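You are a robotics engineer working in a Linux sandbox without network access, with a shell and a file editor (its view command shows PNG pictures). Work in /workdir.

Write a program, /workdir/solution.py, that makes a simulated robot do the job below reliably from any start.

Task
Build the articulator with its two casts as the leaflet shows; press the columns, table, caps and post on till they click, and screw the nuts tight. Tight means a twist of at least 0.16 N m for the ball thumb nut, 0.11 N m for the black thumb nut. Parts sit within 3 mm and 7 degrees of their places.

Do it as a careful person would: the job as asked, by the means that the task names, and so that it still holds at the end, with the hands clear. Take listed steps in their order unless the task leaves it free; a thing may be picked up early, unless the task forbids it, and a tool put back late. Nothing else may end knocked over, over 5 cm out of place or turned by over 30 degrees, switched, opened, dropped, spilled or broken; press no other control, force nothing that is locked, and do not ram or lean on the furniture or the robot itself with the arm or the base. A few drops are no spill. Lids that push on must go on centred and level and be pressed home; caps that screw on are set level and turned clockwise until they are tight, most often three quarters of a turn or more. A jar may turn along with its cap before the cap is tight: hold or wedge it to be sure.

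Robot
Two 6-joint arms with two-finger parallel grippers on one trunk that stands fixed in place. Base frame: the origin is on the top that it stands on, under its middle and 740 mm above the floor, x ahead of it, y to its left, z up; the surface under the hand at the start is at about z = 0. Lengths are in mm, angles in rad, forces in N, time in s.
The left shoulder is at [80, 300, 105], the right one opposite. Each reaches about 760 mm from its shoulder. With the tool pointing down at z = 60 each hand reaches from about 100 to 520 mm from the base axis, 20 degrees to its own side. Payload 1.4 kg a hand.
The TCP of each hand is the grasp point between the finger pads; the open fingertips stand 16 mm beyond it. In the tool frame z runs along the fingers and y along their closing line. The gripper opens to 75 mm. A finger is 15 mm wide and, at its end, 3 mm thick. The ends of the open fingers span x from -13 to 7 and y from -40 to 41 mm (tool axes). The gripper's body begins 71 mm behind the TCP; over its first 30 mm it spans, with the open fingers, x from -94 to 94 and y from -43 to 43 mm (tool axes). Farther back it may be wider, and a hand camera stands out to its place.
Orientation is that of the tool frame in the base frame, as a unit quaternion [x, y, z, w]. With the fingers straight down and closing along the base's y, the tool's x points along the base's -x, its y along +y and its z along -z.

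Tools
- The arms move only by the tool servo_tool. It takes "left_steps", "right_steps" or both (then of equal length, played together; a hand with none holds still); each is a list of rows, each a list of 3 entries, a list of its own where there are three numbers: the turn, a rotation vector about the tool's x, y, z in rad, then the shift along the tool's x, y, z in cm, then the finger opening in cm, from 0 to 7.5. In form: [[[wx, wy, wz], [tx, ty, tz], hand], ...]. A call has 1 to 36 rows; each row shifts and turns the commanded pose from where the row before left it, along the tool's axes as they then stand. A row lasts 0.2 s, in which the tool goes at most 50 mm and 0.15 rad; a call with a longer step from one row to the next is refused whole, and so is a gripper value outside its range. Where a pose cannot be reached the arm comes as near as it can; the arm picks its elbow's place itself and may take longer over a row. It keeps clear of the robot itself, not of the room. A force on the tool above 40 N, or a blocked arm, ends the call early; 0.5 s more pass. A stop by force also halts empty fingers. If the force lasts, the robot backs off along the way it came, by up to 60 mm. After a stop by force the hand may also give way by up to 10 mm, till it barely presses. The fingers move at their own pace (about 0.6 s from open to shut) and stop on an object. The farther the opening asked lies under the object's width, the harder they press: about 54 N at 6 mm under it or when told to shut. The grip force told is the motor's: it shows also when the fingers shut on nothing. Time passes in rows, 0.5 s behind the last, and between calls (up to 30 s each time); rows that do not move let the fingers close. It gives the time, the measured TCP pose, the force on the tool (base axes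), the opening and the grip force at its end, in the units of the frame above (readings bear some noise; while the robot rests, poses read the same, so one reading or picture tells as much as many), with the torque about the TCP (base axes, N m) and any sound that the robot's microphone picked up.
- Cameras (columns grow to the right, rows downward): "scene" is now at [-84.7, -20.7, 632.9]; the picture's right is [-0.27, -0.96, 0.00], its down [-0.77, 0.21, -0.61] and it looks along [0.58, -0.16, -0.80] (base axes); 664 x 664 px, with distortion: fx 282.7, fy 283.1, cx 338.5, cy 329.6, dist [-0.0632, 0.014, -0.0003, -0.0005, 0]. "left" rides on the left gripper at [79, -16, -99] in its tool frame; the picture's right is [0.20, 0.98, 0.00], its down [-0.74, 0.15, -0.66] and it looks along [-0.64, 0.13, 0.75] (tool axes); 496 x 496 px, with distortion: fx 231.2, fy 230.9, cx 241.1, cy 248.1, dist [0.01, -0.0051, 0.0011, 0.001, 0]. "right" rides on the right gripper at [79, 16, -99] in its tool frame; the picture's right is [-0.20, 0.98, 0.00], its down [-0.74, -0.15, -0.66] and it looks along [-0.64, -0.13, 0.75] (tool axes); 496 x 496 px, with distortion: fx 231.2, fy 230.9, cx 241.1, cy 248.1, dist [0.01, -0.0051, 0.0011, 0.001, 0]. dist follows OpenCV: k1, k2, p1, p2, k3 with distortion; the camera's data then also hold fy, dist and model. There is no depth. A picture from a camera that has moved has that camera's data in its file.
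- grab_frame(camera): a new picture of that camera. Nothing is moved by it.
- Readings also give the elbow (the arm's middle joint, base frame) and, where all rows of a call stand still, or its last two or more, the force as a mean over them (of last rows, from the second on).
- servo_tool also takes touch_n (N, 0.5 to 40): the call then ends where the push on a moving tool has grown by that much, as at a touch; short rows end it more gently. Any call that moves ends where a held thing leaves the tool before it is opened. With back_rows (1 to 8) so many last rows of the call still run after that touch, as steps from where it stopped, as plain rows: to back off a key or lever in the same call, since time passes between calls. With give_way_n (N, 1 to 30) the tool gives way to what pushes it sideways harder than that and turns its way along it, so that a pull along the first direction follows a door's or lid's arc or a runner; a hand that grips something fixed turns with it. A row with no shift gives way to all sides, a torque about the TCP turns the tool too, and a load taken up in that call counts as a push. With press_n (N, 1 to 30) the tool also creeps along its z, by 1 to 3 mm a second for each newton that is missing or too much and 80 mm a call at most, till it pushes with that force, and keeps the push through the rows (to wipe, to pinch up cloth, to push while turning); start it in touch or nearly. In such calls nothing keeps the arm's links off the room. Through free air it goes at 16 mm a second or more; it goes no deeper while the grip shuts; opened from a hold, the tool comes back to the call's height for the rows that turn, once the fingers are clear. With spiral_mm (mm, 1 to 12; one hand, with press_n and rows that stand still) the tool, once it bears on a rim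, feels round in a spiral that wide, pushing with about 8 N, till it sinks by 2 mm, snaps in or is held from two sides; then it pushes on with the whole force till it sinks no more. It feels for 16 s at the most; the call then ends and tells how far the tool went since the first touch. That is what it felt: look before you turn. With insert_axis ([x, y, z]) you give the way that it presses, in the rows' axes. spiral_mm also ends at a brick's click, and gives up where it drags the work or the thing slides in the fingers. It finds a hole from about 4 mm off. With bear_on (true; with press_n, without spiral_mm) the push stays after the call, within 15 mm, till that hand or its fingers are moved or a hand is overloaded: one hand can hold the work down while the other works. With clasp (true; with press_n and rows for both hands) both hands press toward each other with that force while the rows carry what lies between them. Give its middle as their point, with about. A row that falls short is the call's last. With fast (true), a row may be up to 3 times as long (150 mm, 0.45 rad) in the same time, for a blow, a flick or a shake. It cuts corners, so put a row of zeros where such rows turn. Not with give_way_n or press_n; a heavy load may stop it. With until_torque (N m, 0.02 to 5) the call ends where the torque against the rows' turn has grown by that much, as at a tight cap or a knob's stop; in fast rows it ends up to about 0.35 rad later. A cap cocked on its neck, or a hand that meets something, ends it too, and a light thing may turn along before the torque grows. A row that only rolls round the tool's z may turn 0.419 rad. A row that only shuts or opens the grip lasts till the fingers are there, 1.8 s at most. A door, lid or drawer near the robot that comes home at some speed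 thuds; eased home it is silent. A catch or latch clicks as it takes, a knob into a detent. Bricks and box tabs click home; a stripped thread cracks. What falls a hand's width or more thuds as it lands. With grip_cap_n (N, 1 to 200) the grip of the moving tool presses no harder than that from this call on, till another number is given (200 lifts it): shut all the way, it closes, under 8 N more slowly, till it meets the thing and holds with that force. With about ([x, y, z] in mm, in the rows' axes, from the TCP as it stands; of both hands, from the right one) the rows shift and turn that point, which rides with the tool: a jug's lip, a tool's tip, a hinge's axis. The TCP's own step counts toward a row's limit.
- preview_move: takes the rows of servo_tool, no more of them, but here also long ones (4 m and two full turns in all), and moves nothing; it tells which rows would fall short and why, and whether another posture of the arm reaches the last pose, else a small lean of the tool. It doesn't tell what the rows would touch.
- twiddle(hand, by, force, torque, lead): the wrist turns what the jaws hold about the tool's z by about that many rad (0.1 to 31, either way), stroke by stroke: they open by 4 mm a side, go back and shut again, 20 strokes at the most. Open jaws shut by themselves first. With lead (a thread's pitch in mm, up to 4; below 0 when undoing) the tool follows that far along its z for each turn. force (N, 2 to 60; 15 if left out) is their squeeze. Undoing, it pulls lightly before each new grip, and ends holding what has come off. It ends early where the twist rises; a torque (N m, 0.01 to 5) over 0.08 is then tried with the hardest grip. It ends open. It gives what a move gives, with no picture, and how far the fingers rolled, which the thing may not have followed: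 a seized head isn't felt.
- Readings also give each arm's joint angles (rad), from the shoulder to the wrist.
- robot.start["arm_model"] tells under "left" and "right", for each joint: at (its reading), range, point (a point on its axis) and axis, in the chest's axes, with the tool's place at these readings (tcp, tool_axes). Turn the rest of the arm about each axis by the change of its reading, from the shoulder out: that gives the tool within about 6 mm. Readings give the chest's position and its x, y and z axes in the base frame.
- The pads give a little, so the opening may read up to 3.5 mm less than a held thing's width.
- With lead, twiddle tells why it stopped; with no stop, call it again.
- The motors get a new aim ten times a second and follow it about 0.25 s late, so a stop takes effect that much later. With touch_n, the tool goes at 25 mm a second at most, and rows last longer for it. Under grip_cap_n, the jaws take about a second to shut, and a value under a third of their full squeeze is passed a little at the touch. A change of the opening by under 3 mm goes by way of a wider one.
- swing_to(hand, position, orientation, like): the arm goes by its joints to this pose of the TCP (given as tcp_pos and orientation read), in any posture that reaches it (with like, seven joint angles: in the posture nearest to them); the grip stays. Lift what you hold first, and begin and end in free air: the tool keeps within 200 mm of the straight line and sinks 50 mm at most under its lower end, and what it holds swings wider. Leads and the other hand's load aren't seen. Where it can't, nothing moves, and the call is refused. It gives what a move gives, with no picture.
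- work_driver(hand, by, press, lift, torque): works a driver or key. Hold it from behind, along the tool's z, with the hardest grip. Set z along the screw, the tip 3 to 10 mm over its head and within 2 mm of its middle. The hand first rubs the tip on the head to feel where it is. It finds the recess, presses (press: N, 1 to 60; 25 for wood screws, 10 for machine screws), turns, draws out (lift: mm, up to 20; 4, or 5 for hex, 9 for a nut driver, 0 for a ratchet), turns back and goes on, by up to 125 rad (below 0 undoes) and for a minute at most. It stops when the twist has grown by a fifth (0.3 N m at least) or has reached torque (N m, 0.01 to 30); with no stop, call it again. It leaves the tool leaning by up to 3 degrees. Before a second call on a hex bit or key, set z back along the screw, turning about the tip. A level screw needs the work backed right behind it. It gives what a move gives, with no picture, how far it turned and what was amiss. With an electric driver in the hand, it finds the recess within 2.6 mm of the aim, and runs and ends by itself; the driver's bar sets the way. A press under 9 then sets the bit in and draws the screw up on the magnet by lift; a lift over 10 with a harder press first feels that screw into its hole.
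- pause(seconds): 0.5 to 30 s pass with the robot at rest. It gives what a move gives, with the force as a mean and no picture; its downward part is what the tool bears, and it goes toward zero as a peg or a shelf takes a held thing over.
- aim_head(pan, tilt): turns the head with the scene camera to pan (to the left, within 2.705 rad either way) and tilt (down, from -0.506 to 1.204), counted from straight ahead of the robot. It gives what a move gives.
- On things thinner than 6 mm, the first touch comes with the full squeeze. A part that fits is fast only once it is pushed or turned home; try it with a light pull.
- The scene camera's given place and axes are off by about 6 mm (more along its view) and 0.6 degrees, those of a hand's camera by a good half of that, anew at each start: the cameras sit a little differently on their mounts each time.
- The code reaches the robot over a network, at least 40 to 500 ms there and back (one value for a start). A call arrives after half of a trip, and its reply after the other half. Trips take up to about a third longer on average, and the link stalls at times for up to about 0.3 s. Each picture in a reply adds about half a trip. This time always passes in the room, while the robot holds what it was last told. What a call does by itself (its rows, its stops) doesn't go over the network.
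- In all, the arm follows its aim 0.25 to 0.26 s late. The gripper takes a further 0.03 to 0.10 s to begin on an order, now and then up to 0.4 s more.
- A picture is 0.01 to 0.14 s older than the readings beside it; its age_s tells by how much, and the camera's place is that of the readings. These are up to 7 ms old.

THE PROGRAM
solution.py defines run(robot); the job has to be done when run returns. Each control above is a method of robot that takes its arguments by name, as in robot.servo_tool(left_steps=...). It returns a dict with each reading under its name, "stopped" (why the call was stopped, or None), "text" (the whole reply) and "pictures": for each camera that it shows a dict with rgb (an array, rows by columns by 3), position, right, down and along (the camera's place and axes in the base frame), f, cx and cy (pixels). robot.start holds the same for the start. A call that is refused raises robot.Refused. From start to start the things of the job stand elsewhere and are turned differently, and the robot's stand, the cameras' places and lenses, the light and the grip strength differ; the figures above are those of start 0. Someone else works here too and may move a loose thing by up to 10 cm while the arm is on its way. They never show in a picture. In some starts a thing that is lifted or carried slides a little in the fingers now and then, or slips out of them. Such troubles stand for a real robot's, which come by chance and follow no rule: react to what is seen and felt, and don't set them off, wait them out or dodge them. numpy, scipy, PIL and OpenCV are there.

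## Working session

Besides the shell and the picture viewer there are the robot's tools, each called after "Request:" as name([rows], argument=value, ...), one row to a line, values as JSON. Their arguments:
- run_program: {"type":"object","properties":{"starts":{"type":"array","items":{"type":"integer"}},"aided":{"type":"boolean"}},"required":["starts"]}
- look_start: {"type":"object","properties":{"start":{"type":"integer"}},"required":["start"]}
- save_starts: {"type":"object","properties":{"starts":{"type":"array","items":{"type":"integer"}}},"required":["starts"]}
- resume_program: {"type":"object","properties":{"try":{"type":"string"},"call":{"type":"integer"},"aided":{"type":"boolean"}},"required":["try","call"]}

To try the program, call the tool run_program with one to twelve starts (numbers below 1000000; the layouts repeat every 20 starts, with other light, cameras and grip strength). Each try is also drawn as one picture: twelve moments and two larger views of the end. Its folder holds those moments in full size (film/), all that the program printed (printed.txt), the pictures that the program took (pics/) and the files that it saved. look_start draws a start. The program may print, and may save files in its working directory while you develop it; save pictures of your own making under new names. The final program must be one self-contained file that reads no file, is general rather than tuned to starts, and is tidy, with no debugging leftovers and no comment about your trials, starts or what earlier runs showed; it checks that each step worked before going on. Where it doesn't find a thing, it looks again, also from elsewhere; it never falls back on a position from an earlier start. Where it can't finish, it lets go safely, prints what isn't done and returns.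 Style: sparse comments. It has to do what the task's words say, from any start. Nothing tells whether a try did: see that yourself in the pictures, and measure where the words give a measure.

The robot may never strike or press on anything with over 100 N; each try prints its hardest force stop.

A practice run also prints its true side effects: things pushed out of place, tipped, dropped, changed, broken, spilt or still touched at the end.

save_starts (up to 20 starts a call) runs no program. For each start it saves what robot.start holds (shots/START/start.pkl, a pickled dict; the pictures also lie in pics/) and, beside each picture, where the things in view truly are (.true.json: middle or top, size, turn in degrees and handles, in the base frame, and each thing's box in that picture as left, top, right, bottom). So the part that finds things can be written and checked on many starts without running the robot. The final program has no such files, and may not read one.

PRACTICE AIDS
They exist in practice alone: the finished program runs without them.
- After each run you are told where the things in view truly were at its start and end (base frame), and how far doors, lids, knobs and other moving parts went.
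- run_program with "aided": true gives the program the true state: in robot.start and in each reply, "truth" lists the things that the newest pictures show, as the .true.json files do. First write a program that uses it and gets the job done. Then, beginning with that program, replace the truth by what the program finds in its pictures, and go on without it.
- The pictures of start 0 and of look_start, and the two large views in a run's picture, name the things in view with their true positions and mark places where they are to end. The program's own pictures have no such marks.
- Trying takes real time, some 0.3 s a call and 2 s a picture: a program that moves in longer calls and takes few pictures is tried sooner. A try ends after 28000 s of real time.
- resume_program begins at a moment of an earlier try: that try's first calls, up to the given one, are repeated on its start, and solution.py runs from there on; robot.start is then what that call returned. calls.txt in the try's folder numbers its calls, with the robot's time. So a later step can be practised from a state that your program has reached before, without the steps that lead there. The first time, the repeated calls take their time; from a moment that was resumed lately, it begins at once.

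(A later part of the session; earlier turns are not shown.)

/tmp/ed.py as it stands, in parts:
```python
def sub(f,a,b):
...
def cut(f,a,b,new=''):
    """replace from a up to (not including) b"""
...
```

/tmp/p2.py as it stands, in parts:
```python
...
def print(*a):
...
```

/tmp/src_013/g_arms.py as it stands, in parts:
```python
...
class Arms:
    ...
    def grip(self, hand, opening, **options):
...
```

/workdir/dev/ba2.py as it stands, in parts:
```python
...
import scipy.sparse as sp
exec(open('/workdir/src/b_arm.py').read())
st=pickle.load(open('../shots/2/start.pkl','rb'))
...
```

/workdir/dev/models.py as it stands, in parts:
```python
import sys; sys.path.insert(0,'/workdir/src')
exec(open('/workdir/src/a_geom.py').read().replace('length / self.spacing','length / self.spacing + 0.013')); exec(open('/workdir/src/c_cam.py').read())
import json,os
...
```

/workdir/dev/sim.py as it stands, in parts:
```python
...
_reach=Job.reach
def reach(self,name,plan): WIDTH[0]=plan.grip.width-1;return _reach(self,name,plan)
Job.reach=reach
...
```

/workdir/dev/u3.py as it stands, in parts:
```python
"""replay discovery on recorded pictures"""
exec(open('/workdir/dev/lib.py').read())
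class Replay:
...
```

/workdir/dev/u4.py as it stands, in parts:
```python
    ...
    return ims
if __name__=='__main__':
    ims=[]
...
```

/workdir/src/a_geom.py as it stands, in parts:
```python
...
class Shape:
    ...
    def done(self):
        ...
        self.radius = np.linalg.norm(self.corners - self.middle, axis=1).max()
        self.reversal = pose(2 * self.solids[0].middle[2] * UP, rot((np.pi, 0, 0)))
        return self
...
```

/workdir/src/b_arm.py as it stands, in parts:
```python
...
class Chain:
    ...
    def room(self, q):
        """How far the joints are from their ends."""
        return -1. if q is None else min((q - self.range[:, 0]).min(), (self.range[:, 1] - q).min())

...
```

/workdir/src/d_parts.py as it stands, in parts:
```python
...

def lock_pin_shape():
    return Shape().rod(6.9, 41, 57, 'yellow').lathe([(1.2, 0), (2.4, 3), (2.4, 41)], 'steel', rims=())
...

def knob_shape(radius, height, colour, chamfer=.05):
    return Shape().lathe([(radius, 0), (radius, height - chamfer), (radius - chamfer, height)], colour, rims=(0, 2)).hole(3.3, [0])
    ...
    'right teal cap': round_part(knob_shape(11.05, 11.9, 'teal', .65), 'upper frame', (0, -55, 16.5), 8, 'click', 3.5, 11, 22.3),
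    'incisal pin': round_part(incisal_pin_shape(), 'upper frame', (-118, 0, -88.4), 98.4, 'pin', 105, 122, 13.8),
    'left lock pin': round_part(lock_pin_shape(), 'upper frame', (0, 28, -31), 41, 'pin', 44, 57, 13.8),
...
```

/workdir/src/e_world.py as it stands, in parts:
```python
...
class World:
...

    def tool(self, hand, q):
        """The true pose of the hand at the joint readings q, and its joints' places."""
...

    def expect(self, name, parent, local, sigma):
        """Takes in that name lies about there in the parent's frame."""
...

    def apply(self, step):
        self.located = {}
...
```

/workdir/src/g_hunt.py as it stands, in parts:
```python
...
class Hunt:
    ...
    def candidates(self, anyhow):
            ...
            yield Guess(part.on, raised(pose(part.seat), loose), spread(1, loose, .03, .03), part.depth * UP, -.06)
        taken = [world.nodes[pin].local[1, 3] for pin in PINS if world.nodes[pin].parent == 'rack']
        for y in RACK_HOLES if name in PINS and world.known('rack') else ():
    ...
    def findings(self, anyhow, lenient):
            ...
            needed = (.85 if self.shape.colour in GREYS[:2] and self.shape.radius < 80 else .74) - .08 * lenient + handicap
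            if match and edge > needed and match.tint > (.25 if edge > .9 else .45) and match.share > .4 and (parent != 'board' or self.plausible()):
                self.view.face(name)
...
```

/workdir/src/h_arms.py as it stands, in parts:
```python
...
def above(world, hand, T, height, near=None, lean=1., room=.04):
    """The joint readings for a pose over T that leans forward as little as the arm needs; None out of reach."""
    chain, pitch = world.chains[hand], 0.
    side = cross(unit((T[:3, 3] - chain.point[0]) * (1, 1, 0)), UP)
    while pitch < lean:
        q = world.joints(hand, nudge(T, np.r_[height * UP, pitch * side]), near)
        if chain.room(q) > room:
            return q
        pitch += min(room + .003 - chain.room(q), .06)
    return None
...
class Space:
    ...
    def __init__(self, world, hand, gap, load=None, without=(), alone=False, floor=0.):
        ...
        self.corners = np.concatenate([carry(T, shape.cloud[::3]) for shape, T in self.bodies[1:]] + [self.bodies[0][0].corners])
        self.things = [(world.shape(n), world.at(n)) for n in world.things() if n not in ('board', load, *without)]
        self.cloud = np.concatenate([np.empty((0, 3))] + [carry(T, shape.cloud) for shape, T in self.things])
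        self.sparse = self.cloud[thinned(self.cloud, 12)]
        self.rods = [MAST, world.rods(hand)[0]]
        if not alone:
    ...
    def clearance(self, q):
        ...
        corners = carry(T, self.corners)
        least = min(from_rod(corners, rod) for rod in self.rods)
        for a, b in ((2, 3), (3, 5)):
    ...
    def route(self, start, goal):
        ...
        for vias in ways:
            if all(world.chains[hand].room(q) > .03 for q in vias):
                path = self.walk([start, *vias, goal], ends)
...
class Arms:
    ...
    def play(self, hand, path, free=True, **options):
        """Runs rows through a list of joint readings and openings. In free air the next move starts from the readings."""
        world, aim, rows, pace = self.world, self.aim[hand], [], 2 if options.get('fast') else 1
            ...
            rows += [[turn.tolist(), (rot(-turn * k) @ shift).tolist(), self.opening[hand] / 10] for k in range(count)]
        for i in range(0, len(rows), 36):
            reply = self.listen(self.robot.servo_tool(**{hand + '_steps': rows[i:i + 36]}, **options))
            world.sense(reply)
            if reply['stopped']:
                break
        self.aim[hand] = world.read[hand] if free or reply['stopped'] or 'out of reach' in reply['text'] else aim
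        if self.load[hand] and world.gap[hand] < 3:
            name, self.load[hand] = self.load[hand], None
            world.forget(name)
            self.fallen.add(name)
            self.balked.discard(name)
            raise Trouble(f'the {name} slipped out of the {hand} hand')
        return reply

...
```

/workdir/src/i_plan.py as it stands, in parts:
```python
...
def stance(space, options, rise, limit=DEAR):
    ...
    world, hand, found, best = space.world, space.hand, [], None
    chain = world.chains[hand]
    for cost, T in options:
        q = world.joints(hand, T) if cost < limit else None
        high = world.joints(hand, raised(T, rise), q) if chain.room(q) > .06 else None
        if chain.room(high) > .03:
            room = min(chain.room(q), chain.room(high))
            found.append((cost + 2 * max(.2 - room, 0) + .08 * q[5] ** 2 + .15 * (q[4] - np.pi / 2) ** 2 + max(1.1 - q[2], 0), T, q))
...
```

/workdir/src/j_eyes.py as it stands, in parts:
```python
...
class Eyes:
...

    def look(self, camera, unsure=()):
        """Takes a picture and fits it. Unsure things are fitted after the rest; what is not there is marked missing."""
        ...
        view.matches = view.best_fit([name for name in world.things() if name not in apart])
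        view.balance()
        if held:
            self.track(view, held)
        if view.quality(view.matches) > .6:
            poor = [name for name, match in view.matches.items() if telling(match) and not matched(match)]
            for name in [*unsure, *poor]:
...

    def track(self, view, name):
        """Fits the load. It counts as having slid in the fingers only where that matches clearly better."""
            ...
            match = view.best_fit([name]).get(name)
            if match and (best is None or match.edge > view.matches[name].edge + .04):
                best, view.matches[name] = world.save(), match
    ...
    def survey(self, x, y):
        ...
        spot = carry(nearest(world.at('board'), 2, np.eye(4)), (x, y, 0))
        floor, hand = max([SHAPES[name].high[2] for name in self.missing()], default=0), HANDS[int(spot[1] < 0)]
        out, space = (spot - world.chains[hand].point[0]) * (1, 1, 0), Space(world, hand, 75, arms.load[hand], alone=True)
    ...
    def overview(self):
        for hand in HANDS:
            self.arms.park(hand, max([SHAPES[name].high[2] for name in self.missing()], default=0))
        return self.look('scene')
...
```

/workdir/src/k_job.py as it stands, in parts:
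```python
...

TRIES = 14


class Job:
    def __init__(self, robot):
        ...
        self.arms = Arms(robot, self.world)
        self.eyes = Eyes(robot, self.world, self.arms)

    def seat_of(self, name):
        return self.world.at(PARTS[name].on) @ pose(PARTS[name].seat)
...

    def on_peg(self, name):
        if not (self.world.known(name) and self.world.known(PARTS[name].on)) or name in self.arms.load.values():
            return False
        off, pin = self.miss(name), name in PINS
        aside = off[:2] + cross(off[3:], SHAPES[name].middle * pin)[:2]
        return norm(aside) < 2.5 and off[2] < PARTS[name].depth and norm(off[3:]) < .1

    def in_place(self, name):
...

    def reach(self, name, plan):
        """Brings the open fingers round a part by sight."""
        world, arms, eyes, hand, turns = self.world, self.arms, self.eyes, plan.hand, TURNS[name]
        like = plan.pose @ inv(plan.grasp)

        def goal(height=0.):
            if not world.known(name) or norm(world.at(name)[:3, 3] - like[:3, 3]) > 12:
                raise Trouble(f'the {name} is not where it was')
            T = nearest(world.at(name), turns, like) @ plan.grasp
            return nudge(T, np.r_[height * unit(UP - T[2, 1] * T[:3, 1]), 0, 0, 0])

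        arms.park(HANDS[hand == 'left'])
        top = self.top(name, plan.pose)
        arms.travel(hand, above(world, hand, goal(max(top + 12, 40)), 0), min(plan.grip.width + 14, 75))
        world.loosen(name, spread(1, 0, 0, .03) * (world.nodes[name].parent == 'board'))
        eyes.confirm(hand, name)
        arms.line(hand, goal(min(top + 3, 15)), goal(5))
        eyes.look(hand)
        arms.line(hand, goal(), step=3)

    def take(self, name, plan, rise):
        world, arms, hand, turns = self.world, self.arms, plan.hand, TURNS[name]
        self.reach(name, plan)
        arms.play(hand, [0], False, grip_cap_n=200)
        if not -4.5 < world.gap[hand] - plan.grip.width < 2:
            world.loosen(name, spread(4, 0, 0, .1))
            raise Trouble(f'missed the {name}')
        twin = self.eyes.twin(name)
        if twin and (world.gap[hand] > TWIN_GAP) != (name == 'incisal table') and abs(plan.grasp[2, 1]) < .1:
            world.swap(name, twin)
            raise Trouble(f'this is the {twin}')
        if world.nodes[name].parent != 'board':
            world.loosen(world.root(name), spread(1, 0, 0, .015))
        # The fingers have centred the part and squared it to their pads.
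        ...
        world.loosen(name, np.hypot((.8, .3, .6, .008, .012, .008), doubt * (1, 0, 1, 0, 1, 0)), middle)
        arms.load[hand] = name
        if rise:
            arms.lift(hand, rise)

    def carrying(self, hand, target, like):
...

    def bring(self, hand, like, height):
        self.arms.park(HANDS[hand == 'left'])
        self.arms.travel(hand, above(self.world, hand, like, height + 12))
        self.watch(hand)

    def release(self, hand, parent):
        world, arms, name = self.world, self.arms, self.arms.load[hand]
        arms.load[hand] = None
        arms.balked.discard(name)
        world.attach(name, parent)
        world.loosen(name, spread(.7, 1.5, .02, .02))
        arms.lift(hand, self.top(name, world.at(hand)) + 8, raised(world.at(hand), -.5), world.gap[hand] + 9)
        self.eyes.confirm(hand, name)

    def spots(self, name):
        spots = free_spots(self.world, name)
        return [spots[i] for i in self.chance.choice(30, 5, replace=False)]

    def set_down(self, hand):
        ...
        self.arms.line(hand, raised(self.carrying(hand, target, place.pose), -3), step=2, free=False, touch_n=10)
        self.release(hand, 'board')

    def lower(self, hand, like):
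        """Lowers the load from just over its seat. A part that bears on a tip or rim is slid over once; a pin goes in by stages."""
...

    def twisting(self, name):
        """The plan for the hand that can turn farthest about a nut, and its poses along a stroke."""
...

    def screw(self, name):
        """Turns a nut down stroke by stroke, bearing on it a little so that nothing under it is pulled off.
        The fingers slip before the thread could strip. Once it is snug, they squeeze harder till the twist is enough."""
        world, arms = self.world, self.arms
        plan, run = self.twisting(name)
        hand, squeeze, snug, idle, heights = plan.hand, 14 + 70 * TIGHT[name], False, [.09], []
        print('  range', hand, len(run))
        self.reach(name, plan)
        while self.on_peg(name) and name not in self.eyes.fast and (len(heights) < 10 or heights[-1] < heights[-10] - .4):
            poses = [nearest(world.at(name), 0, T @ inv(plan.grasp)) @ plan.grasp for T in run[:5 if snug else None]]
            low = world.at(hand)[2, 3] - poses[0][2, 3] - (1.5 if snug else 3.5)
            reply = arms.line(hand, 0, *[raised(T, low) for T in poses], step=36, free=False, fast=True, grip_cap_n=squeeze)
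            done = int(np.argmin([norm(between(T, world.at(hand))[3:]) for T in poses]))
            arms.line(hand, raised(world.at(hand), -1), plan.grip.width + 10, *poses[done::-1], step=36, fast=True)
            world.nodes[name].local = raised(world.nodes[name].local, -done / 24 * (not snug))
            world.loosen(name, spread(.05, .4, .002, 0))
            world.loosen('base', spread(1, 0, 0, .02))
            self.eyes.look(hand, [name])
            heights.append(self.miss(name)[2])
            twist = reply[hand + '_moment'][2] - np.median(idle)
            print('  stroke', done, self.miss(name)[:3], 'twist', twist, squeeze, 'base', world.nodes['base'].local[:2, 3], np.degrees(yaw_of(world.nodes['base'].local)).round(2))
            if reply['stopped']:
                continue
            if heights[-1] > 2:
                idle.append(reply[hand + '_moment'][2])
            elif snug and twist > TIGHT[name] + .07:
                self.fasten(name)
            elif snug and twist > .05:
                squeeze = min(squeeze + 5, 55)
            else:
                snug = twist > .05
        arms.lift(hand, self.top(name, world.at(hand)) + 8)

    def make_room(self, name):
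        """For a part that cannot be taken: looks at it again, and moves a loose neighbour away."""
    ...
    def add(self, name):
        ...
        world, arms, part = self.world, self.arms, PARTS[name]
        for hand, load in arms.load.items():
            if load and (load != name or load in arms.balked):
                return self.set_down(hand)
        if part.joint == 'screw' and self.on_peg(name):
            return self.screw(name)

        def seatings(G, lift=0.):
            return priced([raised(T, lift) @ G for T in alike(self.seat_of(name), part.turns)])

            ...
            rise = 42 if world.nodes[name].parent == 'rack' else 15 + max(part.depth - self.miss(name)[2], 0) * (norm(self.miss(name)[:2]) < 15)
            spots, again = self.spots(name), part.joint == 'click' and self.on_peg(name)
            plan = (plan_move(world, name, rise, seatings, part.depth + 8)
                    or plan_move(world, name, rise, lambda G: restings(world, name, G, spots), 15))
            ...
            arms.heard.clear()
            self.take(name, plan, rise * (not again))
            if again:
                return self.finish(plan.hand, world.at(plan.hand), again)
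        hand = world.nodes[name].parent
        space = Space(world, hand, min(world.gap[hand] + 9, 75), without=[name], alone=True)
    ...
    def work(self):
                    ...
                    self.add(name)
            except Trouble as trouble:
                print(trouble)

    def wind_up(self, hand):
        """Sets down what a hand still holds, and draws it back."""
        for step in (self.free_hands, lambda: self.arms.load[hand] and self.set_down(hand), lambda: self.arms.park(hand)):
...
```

```bash
cd /workdir; cp -r src dev/src_016; cat dev/ed.py; cat > /tmp/e1.py <<'E'
exec(open('/workdir/dev/ed.py').read())
# aim tracking
cut('h_arms.py','''        for i in range(0, len(rows), 36):''','''        if self.load[hand] and world.gap[hand] < 3:''','''        for i in range(0, len(rows), 36):
            reply = dict(self.listen(self.robot.servo_tool(**{hand + '_steps': rows[i:i + 36]}, **options)))
            world.sense(reply)
            reply['stopped'] = reply['stopped'] or 'out of reach' * ('out of reach' in reply['text'])
            if reply['stopped']:
                break
        lag = between(aim, world.read[hand])
        if not reply['stopped']:
            lag *= .6 * free * 4 / max(norm(lag[:3]), 4)
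        elif "on the row's line" in reply['stopped']:
            lag *= (0, 0, 1, 0, 0, 0)
        self.aim[hand] = nudge(aim, lag)
''')
sub('h_arms.py','In free air the next move starts from the readings.','In free air, later moves make up for the lag.')
# joint ends
sub('e_world.py','''    def tool(self, hand, q):''','''    def room(self, hand, q):
        """How far the joints are from their ends, both as read and in truth."""
        return -1. if q is None else self.chains[hand].room(np.array([q, q + self.joint_errors[hand][0]]))

    def tool(self, hand, q):''')
sub('b_arm.py','''        """How far the joints are from their ends."""
        return -1. if q is None else min(''','''        return min(''')
sub('h_arms.py','''        if chain.room(q) > room:
            return q
        pitch += min(room + .003 - chain.room(q), .06)''','''        if world.room(hand, q) > room:
            return q
        pitch += min(room + .003 - world.room(hand, q), .06)''')
sub('h_arms.py','''    chain, pitch = world.chains[hand], 0.
    side = cross(unit((T[:3, 3] - chain.point[0]) * (1, 1, 0)), UP)''','''    pitch, side = 0., cross(unit((T[:3, 3] - world.chains[hand].point[0]) * (1, 1, 0)), UP)''')
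sub('h_arms.py','world.chains[hand].room(q) > .03','world.room(hand, q) > .03')
sub('i_plan.py','''    chain = world.chains[hand]
''','')
sub('i_plan.py','if chain.room(q) > .06 else None','if world.room(hand, q) > .06 else None')
sub('i_plan.py','if chain.room(high) > .03:','if world.room(hand, high) > .03:')
sub('i_plan.py','min(chain.room(q), chain.room(high))','min(world.room(hand, q), world.room(hand, high))')
# own body
sub('h_arms.py','''        self.things = [(world.shape(n), world.at(n)) for n in world.things() if n not in ('board', load, *without)]''',
'''        names = dict.fromkeys(world.things() + world.family('base') * bool(world.nodes['base'].parent))
        self.things = [(world.shape(n), world.at(n)) for n in names if n not in ('board', load, *without)]''')
sub('h_arms.py','''        self.rods = [MAST, world.rods(hand)[0]]''','''        self.rods = [MAST]''')
sub('h_arms.py','''        least = min(from_rod(corners, rod) for rod in self.rods)''','''        own = [(joints[0] - 60 * UP, joints[1], 65), (joints[1], joints[2], 53)]
        least = min(from_rod(corners, rod) for rod in self.rods + own)''')
# expect about a point
cut('e_world.py','    def expect(','    def apply(','''    def expect(self, name, parent, local, sigma, about=(0, 0, 0)):
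        """Takes in that name lies about there in the parent's frame."""
        now, J = self.relative(name, parent)
        A = lever(now[:3, :3] @ about)
        J = A @ J
        gain = self.cover @ J.T @ np.linalg.inv(J @ self.cover @ J.T + np.diag(np.square(sigma)))
        self.apply(gain @ A @ between(now, local))
        self.cover = self.cover - gain @ J @ self.cover

''')
# pins
cut('d_parts.py','def lock_pin_shape','def knob_shape','''def pin_shape(tip, shaft, length, head, colour):
    profile = [(6.15, length), (6.85, length + .7), (6.85, length + head - .7), (6.15, length + head)]
    return Shape().lathe(profile, colour, rims=(3,)).lathe([(tip[0], 0), (shaft, tip[1]), (shaft, length)], 'steel', rims=())


''')
sub('d_parts.py','round_part(incisal_pin_shape(), ',"round_part(pin_shape((1.5, 6), 3.8, 104, 18, 'steel').peg(2.9, 122, 130), ")
s=open('/workdir/src/d_parts.py').read().replace('lock_pin_shape()',"pin_shape((1.2, 3), 2.4, 41, 16, 'yellow')");open('/workdir/src/d_parts.py','w').write(s)
E
python3 /tmp/e1.py; grep -n "pin_shape" src/*.py; grep -n "balked" src/*.py
```

```text
def sub(f,a,b):
    f='/workdir/src/'+f if '/' not in f else f
    s=open(f).read();assert s.count(a)==1,(f,s.count(a),a);open(f,'w').write(s.replace(a,b))
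def cut(f,a,b,new=''):
    """replace from a up to (not including) b"""
    f='/workdir/src/'+f if '/' not in f else f
    s=open(f).read();i=s.index(a);j=len(s) if b is None else s.index(b,i);open(f,'w').write(s[:i]+new+s[j:])
src/d_parts.py:81:def pin_shape(tip, shaft, length, head, colour):
src/d_parts.py:124:    'incisal pin': round_part(pin_shape((1.5, 6), 3.8, 104, 18, 'steel').peg(2.9, 122, 130), 'upper frame', (-118, 0, -88.4), 98.4, 'pin', 105, 122, 13.8),
src/d_parts.py:125:    'left lock pin': round_part(pin_shape((1.2, 3), 2.4, 41, 16, 'yellow'), 'upper frame', (0, 28, -31), 41, 'pin', 44, 57, 13.8),
src/d_parts.py:126:    'right lock pin': round_part(pin_shape((1.2, 3), 2.4, 41, 16, 'yellow'), 'upper frame', (0, -28, -31), 41, 'pin', 44, 57, 13.8),
src/h_arms.py:116:        self.opening, self.load, self.balked, self.fallen = dict.fromkeys(HANDS, 75.), dict.fromkeys(HANDS), set(), set()
src/h_arms.py:152:            self.balked.discard(name)
src/k_job.py:105:        if telling(match) and match.edge < .5 and name not in self.arms.balked:
src/k_job.py:106:            self.arms.balked.add(name)
src/k_job.py:128:        arms.balked.discard(name)
src/k_job.py:188:        arms.balked.add(name)
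src/k_job.py:287:            if load and (load != name or load in arms.balked):
```

```bash
cd /workdir; cat > /tmp/e2.py <<'E'
exec(open('/workdir/dev/ed.py').read())
sub('a_geom.py','pose(2 * self.solids[0].middle[2] * UP,','pose(2 * max(self.solids, key=lambda s: s.hull.volume).middle[2] * UP,')
sub('h_arms.py','''self.opening, self.load, self.balked, self.fallen = dict.fromkeys(HANDS, 75.), dict.fromkeys(HANDS), set(), set()''',
 '''self.opening, self.load, self.fallen = dict.fromkeys(HANDS, 75.), dict.fromkeys(HANDS), set()''')
sub('h_arms.py','''            self.balked.discard(name)
''','')
# eyes
sub('j_eyes.py','''        if view.quality(view.matches) > .6:
            poor =''','''        if view.hand and self.astray(view):
            world.loosen('base', spread(8, 0, 0, .08))
            view.matches.update(view.best_fit([name for name in world.things() if name not in apart]))
            if self.astray(view):
                self.lose(view, 'base')
        if held:
            self.track(view, held)
        if view.quality(view.matches) > .6:
            poor =''')
sub('j_eyes.py','''        view.balance()
        if held:
            self.track(view, held)
''','''        view.balance()
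''')
sub('j_eyes.py','''    def track(self, view, name):''','''    def astray(self, view):
        """Whether the base, judged together with what is fast on it, is not where it should be."""
        matches = [match for name, match in view.matches.items() if name == 'base' or name in self.fast]
        return sum(match.length for match in matches) > 300 and weighted(matches) < .58

    def track(self, view, name):''')
sub('j_eyes.py','view.matches[name].edge + .04):','view.matches[name].edge + .04 + .08 * (name in PINS)):')
sub('j_eyes.py','''    def look(self, camera''','''    def floor(self):
        """How high the missing things may stand."""
        world = self.world
        return max([carry(world.relative(kin, name)[0], SHAPES[kin].corners)[:, 2].max()
                    for name in self.missing() for kin in world.family(name)], default=0)

    def look(self, camera''')
sub('j_eyes.py','floor, hand = max([SHAPES[name].high[2] for name in self.missing()], default=0), ','floor, hand = self.floor(), ')
sub('j_eyes.py','self.arms.park(hand, max([SHAPES[name].high[2] for name in self.missing()], default=0))','self.arms.park(hand, self.floor())')
sub('g_hunt.py','''        taken = [''','''        if name == 'base' and world.nodes[name].parent:
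            yield Guess('board', world.nodes[name].local, spread(20, .05, .001, .15), self.shape.middle, 0)
        taken = [''')
sub('g_hunt.py','and match.share > .4 and','and match.share > .4 / len(matches) ** .5 and')
# job
sub('k_job.py','''        self.eyes = Eyes(robot, self.world, self.arms)
''','''        self.eyes = Eyes(robot, self.world, self.arms)
        self.balks = 0
''')
sub('k_job.py','''        off, pin = self.miss(name), name in PINS
        aside = off[:2] + cross(off[3:], SHAPES[name].middle * pin)[:2]
        return norm(aside) < 2.5 and off[2] < PARTS[name].depth and norm(off[3:]) < .1
''','''        off, pin = self.miss(name), name in PINS
        aside = off[:2] + cross(off[3:], PARTS[name].depth * UP * pin)[:2]
        return norm(aside) < aslant + 2.5 * pin and off[2] < PARTS[name].depth and norm(off[3:]) < .1
'''.replace('aslant','leeway'))
sub('k_job.py','def on_peg(self, name):','def on_peg(self, name, leeway=2.5):')
cut('k_job.py','    def reach(','    def take(','''    def reach(self, name, plan):
        """Brings the open fingers round a part by sight. They keep the lean that was planned."""
        world, arms, eyes, hand, opening = self.world, self.arms, self.eyes, plan.hand, min(plan.grip.width + 14, 75)

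        def goal(height=0.):
            T = nearest(world.at(name), TURNS[name], plan.pose @ inv(plan.grasp)) @ plan.grasp
            change = between(plan.pose, T)
            if not world.known(name) or norm(change[:3]) > 12 or norm(change[3:5]) > .15:
                raise Trouble(f'the {name} is not where it was')
            R = rot(UP * change[5]) @ plan.pose[:3, :3]
            return pose(carry(T, PAD) - R @ PAD + height * unit(UP - R[2, 1] * R[:, 1]), R)

        arms.park(HANDS[hand == 'left'])
        top = self.top(name, plan.pose)
        arms.travel(hand, above(world, hand, goal(max(top + 12, 40)), 0), opening)
        world.loosen(name, spread(1, 0, 0, .03) * (world.nodes[name].parent == 'board'))
        eyes.confirm(hand, name)
        q = above(world, hand, goal(), 0, world.q[hand], .08, .005)
        if q is None or Space(world, hand, opening, without=[name], alone=True).clearance(q) < -1.5:
            raise Trouble(f'no room for the {hand} hand at the {name}')
        arms.line(hand, goal(min(top + 3, 15)), goal(5))
        eyes.look(hand)
        arms.line(hand, goal(), step=3)
        if norm(carry(world.at(hand), PAD) - carry(goal(), PAD)) > 5:
            arms.lift(hand, top + 8)
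            raise Trouble(f'the fingers do not get round the {name}')

    def check_grip(self, name, plan):
        if not -4.5 < self.world.gap[plan.hand] - plan.grip.width < 2:
            self.world.loosen(name, spread(4, 0, 0, .1))
            raise Trouble(f'missed the {name}')

''')
sub('k_job.py','''        if not -4.5 < world.gap[hand] - plan.grip.width < 2:
            world.loosen(name, spread(4, 0, 0, .1))
            raise Trouble(f'missed the {name}')
        twin''','''        self.check_grip(name, plan)
        twin''')
sub('k_job.py','''        arms.load[hand] = name
        if rise:
            arms.lift(hand, rise)
''','''        arms.load[hand], self.balks = name, 0
        arms.lift(hand, rise)
''')
sub('k_job.py','''        if telling(match) and match.edge < .5 and name not in self.arms.balked:
            self.arms.balked.add(name)
''','''        if telling(match) and match.edge < .5 and self.balks < 2:
            self.balks += 1
''')
cut('k_job.py','    def bring(','    def spots(','''    def bring(self, hand, like, height):
        """Carries the load over to a pose. A pin is first shown beside the base, where its shaft stands out."""
        world, name = self.world, self.arms.load[hand]
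        self.arms.park(HANDS[hand == 'left'])
        out = unit((like[:3, 3] - carry(world.at('base'), SHAPES['base'].middle)) * (1, 1, 0))
        for aside in (45, 0) if name in PINS else (0,):
            self.arms.travel(hand, above(world, hand, pose(like[:3, 3] + aside * out, like[:3, :3]), height + 12))
            if aside or self.balks:
                world.loosen(name, (.5, .1, .5, .005, .03, .005), carry(inv(world.nodes[name].local), PAD))
            self.watch(hand)

    def release(self, hand):
        world, arms, name = self.world, self.arms, self.arms.load[hand]
        arms.load[hand] = None
        arms.lift(hand, self.top(name, world.at(hand)) + 8, raised(world.at(hand), -.5), world.gap[hand] + 9)
        self.eyes.confirm(hand, name)

''')
sub('k_job.py','''        self.release(hand, 'board')
''','''        world.attach(name, 'board')
        world.loosen(name, spread(.7, 1.5, .02, .02))
        self.release(hand)
''')
cut('k_job.py','    def lower(','    def twisting(','''    def settle(self, name, sigma, height=0., about=(0, 0, 0)):
        """Takes in that a part is at, or straight over, its seat."""
        part = PARTS[name]
        seat = nearest(raised(pose(part.seat), height), part.turns, self.world.relative(name, part.on)[0])
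        self.world.expect(name, part.on, seat, sigma, about)

    def push(self, hand, goal, end, step):
        """Goes down till the load bears on something, and tells how far it then is from its seat."""
        name = self.arms.load[hand]
        first = min(self.miss(name)[2] - 3, PARTS[name].depth + 2)
        self.arms.line(hand, raised(goal, first), raised(goal, end), step=step, free=False, touch_n=14)
        if not (PARTS[name].joint == 'click' and self.arms.clicked()):
            self.world.loosen('base', spread(.5, 0, 0, .006))
            self.watch(hand)
        print('  seen', self.miss(name)[:3], np.degrees(self.miss(name)[3:]))
        return self.miss(name)

    def lower(self, hand, like, target):
        """Lowers a part onto its pegs, and presses it on if it is to click. Where it bears on a tip, it is slid over once."""
        arms, name, slid = self.arms, self.arms.load[hand], False
        part = PARTS[name]
        rest, click = THREAD * (part.joint == 'screw'), part.joint == 'click'
        for count in range(4):
            off = self.push(hand, self.carrying(hand, target(), like), rest - 4, 2.5)
            goal, aside = self.carrying(hand, target(), like), norm(off[:2])
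            if click and not arms.clicked() and aside < 3.5 and off[2] < 3.5:
                arms.line(hand, raised(goal, -12), step=2, free=False)
                return arms.clicked()
            if arms.clicked() if click else aside < 2.5 and off[2] < (rest + .8 + (aside < .9) if rest else 3.5 if count else 1.8):
                return True
            if part.depth - 4 < off[2] < part.depth + 2:
                if slid:
                    return False
                arms.line(hand, nudge(goal, np.r_[-1.5 * unit(off[:2]), off[2] - 3, 0, 0, 0]), step=.7, free=False)
                slid = True
        return False

    def thread(self, hand, like, target):
        """Lowers a pin through the frame by stages. Once it is in, the hole tells where it is."""
        name = self.arms.load[hand]
        depth = PARTS[name].depth
        height = self.push(hand, self.carrying(hand, target(), like), depth - 12, 3)[2]
        for count in range(4 * (height < depth - 5)):
            self.world.loosen(name, spread(.5, 0, .005, 0))
            self.settle(name, spread(.6, 99, 1, 1), height, (depth - 5 - height) * UP)
            height = self.push(hand, self.carrying(hand, self.seat_of(name), like), max(height - 50, -4), 4.5)[2]
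            if height < 2 + count / 2:
                return True
        return False

    def fit(self, hand, like):
        """Seats the load. Each new try makes up for the last miss, and feels a little to another side."""
        arms, name, trim = self.arms, self.arms.load[hand], np.zeros(6)
        part = PARTS[name]

        def target():
            return nudge(self.seat_of(name), trim)

        self.bring(hand, like, part.depth + 7)
        for feeler in np.array(FEELERS) * (1 + self.balks / 2):
            trim[:2] += carry(flat(yaw=yaw_of(like)), (*feeler, 0))[:2]
            arms.heard.clear()
            self.align(hand, target, like, part.depth + 7)
            if (self.thread if name in PINS else self.lower)(hand, like, target):
                return self.finish(hand)
            trim[:2] = np.clip(.7 * (trim[:2] - self.miss(name)[:2]), -1.5, 1.5)
        self.balks += 1
        arms.lift(hand, part.depth + 8)
        if name in PLAIN and name in arms.fallen and self.balks > 1:
            self.world.flip(name)
        raise Trouble(f'the {name} does not go on')

    def finish(self, hand):
        """Lets a seated part go, and checks how it sits."""
        world, name = self.world, self.arms.load[hand]
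        part = PARTS[name]
        if part.joint == 'click':
            world.loosen(name, spread(1, 1, .01, .01))
            world.loosen('base', spread(.5, 0, 0, .006))
            self.settle(name, spread(.7, 1, .02, 1))
        world.attach(name, part.on)
        world.loosen(name, spread(.7, 1.5, .02, .02))
        self.release(hand)
        print('  ends', world.nodes[name].local[:3, 3], np.degrees(rotvec(world.nodes[name].local)))
        self.accept(name)
        if not self.on_peg(name):
            raise Trouble(f'the {name} does not sit right')

    def accept(self, name):
        """Books a part that has clicked on or lies in its place, and what it now covers."""
        world, part = self.world, PARTS[name]
        if part.joint == 'click' and self.arms.clicked() and self.on_peg(name, 5) and self.miss(name)[2] < 4:
            self.fasten(name)
            self.settle(name, spread(.1, .2, .003, 1))
        elif name in PINS and self.in_place(name):
            world.put(name, part.on, pose(part.seat), np.zeros(6))
            world.loosen(name, spread(.2, .3, .01, 0), (part.depth - 5) * UP)
        elif self.in_place(name):
            self.settle(name, spread(.8, .6, .008, 1))
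        if name in COVERS and self.on_peg(name):
            self.fasten(COVERS[name])

''')
sub('k_job.py','TRIES = 14\n','TRIES = 14\nFEELERS = ((0, 0), (0, 0), (1.7, 0), (-1.7, 0), (0, 1.7), (0, -1.7))\n')
cut('k_job.py','    def screw(','    def make_room(','''    def screw(self, name):
        """Turns a nut down stroke by stroke, bearing on it a little so that nothing under it is pulled off.
        The fingers slip before the thread could strip. Once it is snug, they squeeze harder till the twist is enough."""
        world, arms = self.world, self.arms
        plan, run = self.twisting(name)
        hand, enough, squeeze, snug, idle, heights = plan.hand, TIGHT[name] + .06, 14 + 70 * TIGHT[name], 0, [.09], []
        print('  strokes', hand, len(run))
        self.reach(name, plan)
        while self.on_peg(name) and name not in self.eyes.fast and (len(heights) < 10 or heights[-1] < heights[-10] - .4):
            poses = [nearest(world.at(name), 0, T @ inv(plan.grasp)) @ plan.grasp for T in run[:7 if snug else None]]
            low = world.at(hand)[2, 3] - poses[0][2, 3] - (1.5 if snug else 3.5)
            reply = arms.line(hand, 0, *[raised(T, low) for T in poses], step=36, free=False,
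                              grip_cap_n=squeeze * min(1 + snug / 6, 1.6), **{'until_torque': enough} if snug else {'fast': True})
            self.check_grip(name, plan)
            done = int(np.argmin([norm(between(T, world.at(hand))[3:]) for T in poses]))
            arms.line(hand, raised(world.at(hand), -1), plan.grip.width + 10, *poses[done::-1], step=36, fast=True)
            world.nodes[name].local = raised(world.nodes[name].local, -done / 24 * (not snug))
            world.loosen(name, spread(.05, .4, .002, 0))
            world.loosen('base', spread(1, 0, 0, .02))
            self.eyes.look(hand, [name])
            heights.append(self.miss(name)[2])
            twist = reply[hand + '_moment'][2] - np.median(idle)
            print('  stroke', done, self.miss(name)[:3], 'twist', round(twist, 2), snug, reply['stopped'][:50], 'base', world.nodes['base'].local[:2, 3], np.degrees(yaw_of(world.nodes['base'].local)).round(2))
            if heights[-1] > 3:
                idle.append(reply[hand + '_moment'][2])
            elif snug and ('torque grew' in reply['stopped'] or twist > enough + .02):
                self.fasten(name)
            else:
                snug = snug + 1 if twist > .06 or snug and heights[-1] < .8 else 0
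        arms.lift(hand, self.top(name, world.at(hand)) + 8)

''')
cut('k_job.py','''        for hand, load in arms.load.items():
            if load and''','''        if part.joint == 'screw' and self.on_peg''','''        for hand, load in arms.load.items():
            if load and (load != name or self.balks > 1):
                return self.set_down(hand)
        if part.joint == 'click' and self.on_peg(name, 5):
            self.accept(name)
            if self.in_place(name):
                return None
''')
sub('k_job.py','''            spots, again = self.spots(name), part.joint == 'click' and self.on_peg(name)
''','''            spots = self.spots(name)
''')
sub('k_job.py','''            self.take(name, plan, rise * (not again))
            if again:
                return self.finish(plan.hand, world.at(plan.hand), again)
''','''            self.take(name, plan, rise)
''')
sub('k_job.py','''            except Trouble as trouble:
                print(trouble)


def run''','''            except (Trouble, self.arms.robot.Refused) as trouble:
                print(trouble)


def run''')
E
python3 /tmp/e2.py; python3 dev/build.py dev/m7.py; (time python3 dev/sim.py 0) 2>&1 | tail; grep -E "plan|strokes|^ADD" /tmp/sim_start0/log.txt | paste -sd' ' | fold -w 220
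```

```text
2233 lines
The articulator is built.
t 778 calls 300 cpu 51
cpu 51 sim 778

real	0m51.769s
user	0m51.283s
sys	0m0.225s
ADD red column   plan 1.4s left c0.33 grip0 pitch 8 slant 8 yaw -75 ADD blue column   plan 1.8s left c0.56 grip0 pitch 24 slant 24 yaw -13 ADD cross bar   plan 0.3s right c0.25 grip0 pitch 8 slant 8 yaw 90 ADD left ball 
nut   plan 1.0s left c0.31 grip0 pitch 16 slant 16 yaw -23 ADD left ball nut   strokes right 15 ADD right ball nut   plan 3.0s left c0.56 grip0 pitch 32 slant 32 yaw -23 ADD right ball nut   strokes right 15 ADD green pl
ate   plan 1.1s right c0.67 grip0 pitch 16 slant 16 yaw 138 ADD incisal table   plan 0.3s left c0.06 grip0 pitch 0 slant 0 yaw -38 ADD lower cast   plan 1.5s left c1.13 grip0 pitch 48 slant 48 yaw -42 ADD wax bite   plan
 0.4s right c0.42 grip0 pitch 16 slant 16 yaw 20 ADD upper cast   plan 0.5s right c0.39 grip0 pitch 0 slant 0 yaw -42 ADD orange plate   plan 0.8s right c0.84 grip2 pitch 16 slant 16 yaw 90 ADD upper frame   plan 0.2s ri
ght c0.44 grip0 pitch 16 slant 16 yaw 0 ADD black nut   plan 0.9s right c0.33 grip0 pitch 8 slant 8 yaw 75 ADD black nut   strokes right 16 ADD post   plan 2.6s left c0.63 grip0 pitch 24 slant 24 yaw -15 ADD left teal ca
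p   plan 1.9s right c0.38 grip0 pitch 16 slant 16 yaw 65 ADD right teal cap   plan 2.8s right c0.56 grip0 pitch 32 slant 32 yaw 66 ADD incisal pin   plan 2.2s right c0.64 grip0 pitch 32 slant 32 yaw -4 ADD left lock pin 
  plan 2.1s right c0.73 grip0 pitch 16 slant 16 yaw 56 ADD right lock pin   plan 1.7s right c0.59 grip0 pitch 24 slant 24 yaw 26 ADD red cap   plan 0.8s right c0.36 grip0 pitch 16 slant 16 yaw 71
```

```bash
cd /workdir; cat > /tmp/e3.py <<'E'
exec(open('/workdir/dev/ed.py').read())
sub('k_job.py',"grip_cap_n=squeeze * min(1 + snug / 6, 1.6), ","grip_cap_n=squeeze, ")
sub('k_job.py','''            else:
                snug = snug + 1 if twist > .06 or snug and heights[-1] < .8 else 0
''','''            elif twist > .06:
                squeeze, snug = squeeze + 4 * bool(snug), 2
            else:
                snug = max(snug - 1, 0)
''')
E
python3 /tmp/e3.py; cat > dev/rc.py <<'E'
"""offline tests of recovery planning"""
exec(open('/workdir/dev/lib.py').read())
def staged(start,name):
    st=loadstart(start);w=trueworld(st)
    for n,p in PARTS.items():
        if n==name: break
        w.put(n,p.on,pose(p.seat),np.zeros(6))
    for n in PINS:
        if w.nodes[n].parent=='board': w.attach(n,'rack')
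    for h in HANDS:
        q=np.array([-.35,-.15,1.6,1.3,np.pi/2,0]);w.follow(h,w.chains[h].forward(q)[0],q)
    J=make(Job,dict(world=w,chance=np.random.default_rng(0),balks=0));J.arms=Arms(None,w);J.eyes=Eyes(None,w,J.arms)
    return J
if __name__=='__main__':
    for name in PARTS:
        J=staged(0,name);w=J.world;part=PARTS[name];t=time.process_time();out=[]
        print(name,'rests',[(round(np.degrees(tilt_of(T))),round(np.degrees(heading(T[2,:3])))) for T in rests(name)])
        for gi,grip in enumerate(part.grips):
            for way in [np.pi/2] if grip.way is None else [grip.way,grip.way+np.pi]:
                for hand in HANDS:
                    sp=Space(w,hand,min(grip.width+8,75),without=[name],alone=True)
                    ok=[p for p in range(-64,65,8) if stance(sp,priced([T@grasp(grip,way,np.radians(p)) for T in alike(J.seat_of(name),part.turns)]),part.depth+8)]
                    if ok: print('   ',gi,round(np.degrees(way)),hand,ok)
E
time python3 dev/rc.py
```

```text
red column rests [(0, 0), (90, 0)]
    0 90 left [-56, -48, -40, -32, -24, -16, -8, 0, 8, 16, 24, 32, 40, 48, 56]
    0 90 right [-56, -48, -40, -32, -24, -16, -8, 0, 8, 16, 24, 32, 40, 48, 56]
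blue column rests [(0, 0), (90, 0)]
    0 90 left [-56, -48, -40, -32, -24, -16, 24, 32, 40, 48, 56]
    0 90 right [-56, -48, -40, -32, -24, -16, -8, 0, 8, 16, 24, 32, 40, 48, 56]
cross bar rests [(0, 0), (90, 0), (90, 180)]
    0 0 left [16, 24, 32, 40, 48, 56]
    0 0 right [-56, -48, -40, -32, -24, 0, 8, 16, 24, 32, 40, 48, 56]
    0 180 left [16, 24, 32, 40, 48, 56]
    0 180 right [-56, -48, -40, -32, -24, 0, 8, 16, 24, 32, 40, 48, 56]
left ball nut rests [(0, 0), (90, 0), (113, 0), (180, 180)]
    0 90 left [-56, -48, -40, -32, -24, -16, -8, 8, 16, 24, 32, 40, 48, 56]
    0 90 right [-56, -48, -40, -32, -24, -16, -8, 0, 8, 16, 24, 32, 40, 48, 56]
right ball nut rests [(0, 0), (90, 0), (113, 0), (180, 180)]
    0 90 left [-56, -48, -40, -32, -24, 24, 32, 40, 48, 56]
    0 90 right [-56, -48, -40, -32, -24, -16, -8, 0, 8, 16, 24, 32, 40, 48, 56]
green plate rests [(0, 0), (90, 15), (90, 50), (90, -15), (90, -50), (90, 81), (90, -81), (90, 136), (90, 180), (90, -136), (168, 0)]
    0 48 left [40, 48, 56]
    0 48 right [40]
    0 228 right [-32, -24, -16]
    1 -48 left [-16]
    1 132 right [40, 48, 56]
    3 90 left [32, 40, 48, 56]
    3 90 right [32, 40, 48, 56]
    3 270 left [-48, -40, -32, -24, -16, -8, 0]
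    3 270 right [-48, -40, -32]
incisal table rests [(0, 0), (90, 0), (180, 180)]
    0 90 left [-48, -40, -32, -24, -16, -8, 0, 8, 16, 24, 32, 40, 48, 56]
    0 90 right [-48, -40, -32, -24, -16, -8, 0, 8, 16, 24, 32, 40, 48, 56]
lower cast rests [(0, 0), (90, 15), (90, -50), (90, -15), (90, 136), (90, -81), (90, 81), (90, 50), (90, 180), (90, -136), (115, 15), (115, -15), (116, -50), (116, 50), (118, 0), (125, 70), (125, -70), (180, 180)]
    0 48 left [32, 40, 48, 56]
    0 48 right [32, 40]
    0 228 right [-56, -48, -40, -32, -24, -16, -8, 0]
    1 -48 left [-8, 0]
    1 132 right [32, 40, 48, 56]
    3 90 left [24, 32, 40, 48, 56]
    3 90 right [24, 32, 40, 48, 56]
    3 270 left [-56, -48, -40, -32, -24, -16, -8, 0]
    3 270 right [-56, -48, -40, -32]
wax bite rests [(0, 0), (90, 0), (90, -16), (90, 16), (90, -34), (90, 54), (90, -54), (90, 34), (90, 70), (90, -70), (90, 180), (180, 180)]
    0 110 left [0, 8, 16, 24, 32, 40, 48]
    0 110 right [0, 8, 16, 24, 32, 40, 48, 56]
    0 290 left [-32, -24, -16, -8, 0, 8, 16]
    1 -110 right [-32, -24, -16, -8, 0, 8]
    1 70 left [8, 16, 24, 32, 40, 48, 56]
    1 70 right [0, 8, 16, 24, 32, 40, 48, 56]
upper cast rests [(0, 0), (55, 70), (55, -70), (62, 0), (64, -50), (64, 50), (65, -15), (65, 15), (90, -50), (90, 50), (90, -15), (90, 15), (90, -81), (90, 81), (90, -136), (90, 136), (90, 180), (157, 180), (168, 0)]
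    0 48 left [8, 16, 24, 32, 40, 48, 56]
    0 48 right [-24, -16, -8, 0, 8, 16, 24, 32]
    0 228 right [-40, -32, -24, -16, -8, 0, 8, 16, 24, 32]
    1 -48 left [16, 24, 32, 40, 48, 56]
    1 132 left [-24, -16, -8]
    1 132 right [-8, 0, 8, 16, 24, 32, 40, 48, 56]
    2 0 left [8, 16, 24, 32, 40, 48]
    2 180 right [-8, 0, 8, 16, 24, 32, 40, 48]
    3 90 left [16, 24, 32, 40, 48, 56]
    3 90 right [0, 8, 16, 24, 32, 40, 48, 56]
    3 270 left [-56, -48, -40, -32, -24, -16, -8]
    3 270 right [-56, -48, -40, -32]
orange plate rests [(0, 0), (90, 15), (90, -50), (90, -15), (90, 81), (90, -81), (90, 180), (90, 50), (90, -136), (90, 136), (137, 15), (137, -15), (146, 81), (146, -81), (154, 150), (154, -150)]
    0 48 left [16, 24, 32, 40, 48, 56]
    0 48 right [-32, -24, -16, -8, 0, 8, 16, 24]
    0 228 right [-24, -16, -8, 0, 8, 16, 24]
    1 -48 left [40, 48, 56]
    1 132 left [-40, -32, -24]
    1 132 right [0, 8, 16, 24, 32, 40, 48, 56]
    2 0 left [16, 24, 32, 40, 48, 56]
    2 0 right [-48, -40]
    2 180 right [0, 8, 16, 24, 32, 40, 48, 56]
    3 90 left [24, 32, 40, 48, 56]
    3 90 right [0, 8, 16, 24, 32, 40, 48, 56]
    3 270 left [-56, -48, -40, -32, -24, -16, -8]
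    3 270 right [-56, -48, -40, -32]
upper frame rests [(0, 0), (174, 0)]
    0 90 left [32, 40, 48, 56]
    0 90 right [8, 16, 24, 32, 40, 48, 56]
    0 270 left [-40, -32, -24, -16]
    0 270 right [-40, -32]
black nut rests [(0, 0), (90, 0), (180, 180)]
    0 90 left [-56, -48, -40, -32, -24, -16, 16, 24, 32, 40, 48, 56]
    0 90 right [-56, -48, -40, -32, -24, -16, -8, 0, 8, 16, 24, 32, 40, 48, 56]
post rests [(0, 0), (90, 0), (180, 180)]
    0 90 left [-48, -40, -32, -24, 24, 32, 40, 48, 56]
    0 90 right [-56, -48, -40, -32, -24, -16, -8, 8, 16, 24, 32, 40, 48, 56]
left teal cap rests [(0, 0), (90, 0), (180, 180)]
    0 90 left [-56, -48, -40, -32, -24, 16, 24, 32, 40, 48, 56]
    0 90 right [-56, -48, -40, -32, -24, -16, -8, 16, 24, 32, 40, 48, 56]
right teal cap rests [(0, 0), (90, 0), (180, 180)]
    0 90 left [-40, -32, 32, 40, 48, 56]
    0 90 right [-56, -48, -40, -32, -24, -16, -8, 8, 16, 24, 32, 40, 48, 56]
incisal pin rests [(88, 0)]
    0 90 left [32, 40, 48, 56]
    0 90 right [-56, -48, 24, 32, 40, 48, 56]
left lock pin rests [(83, 0), (180, 180)]
    0 90 left [24, 32, 40]
    0 90 right [16, 24, 32, 40]
right lock pin rests [(83, 0), (180, 180)]
    0 90 left [32]
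    0 90 right [16, 24, 32, 40]
red cap rests [(0, 0), (90, 0), (180, 180)]
    0 90 left [-56, -48, -40, -32, -24, -16, 16, 24, 32, 40, 48, 56]
    0 90 right [-56, -48, -40, -32, -24, -16, 8, 16, 24, 32, 40, 48, 56]
real	0m46.511s
user	0m45.530s
sys	0m0.431s
```

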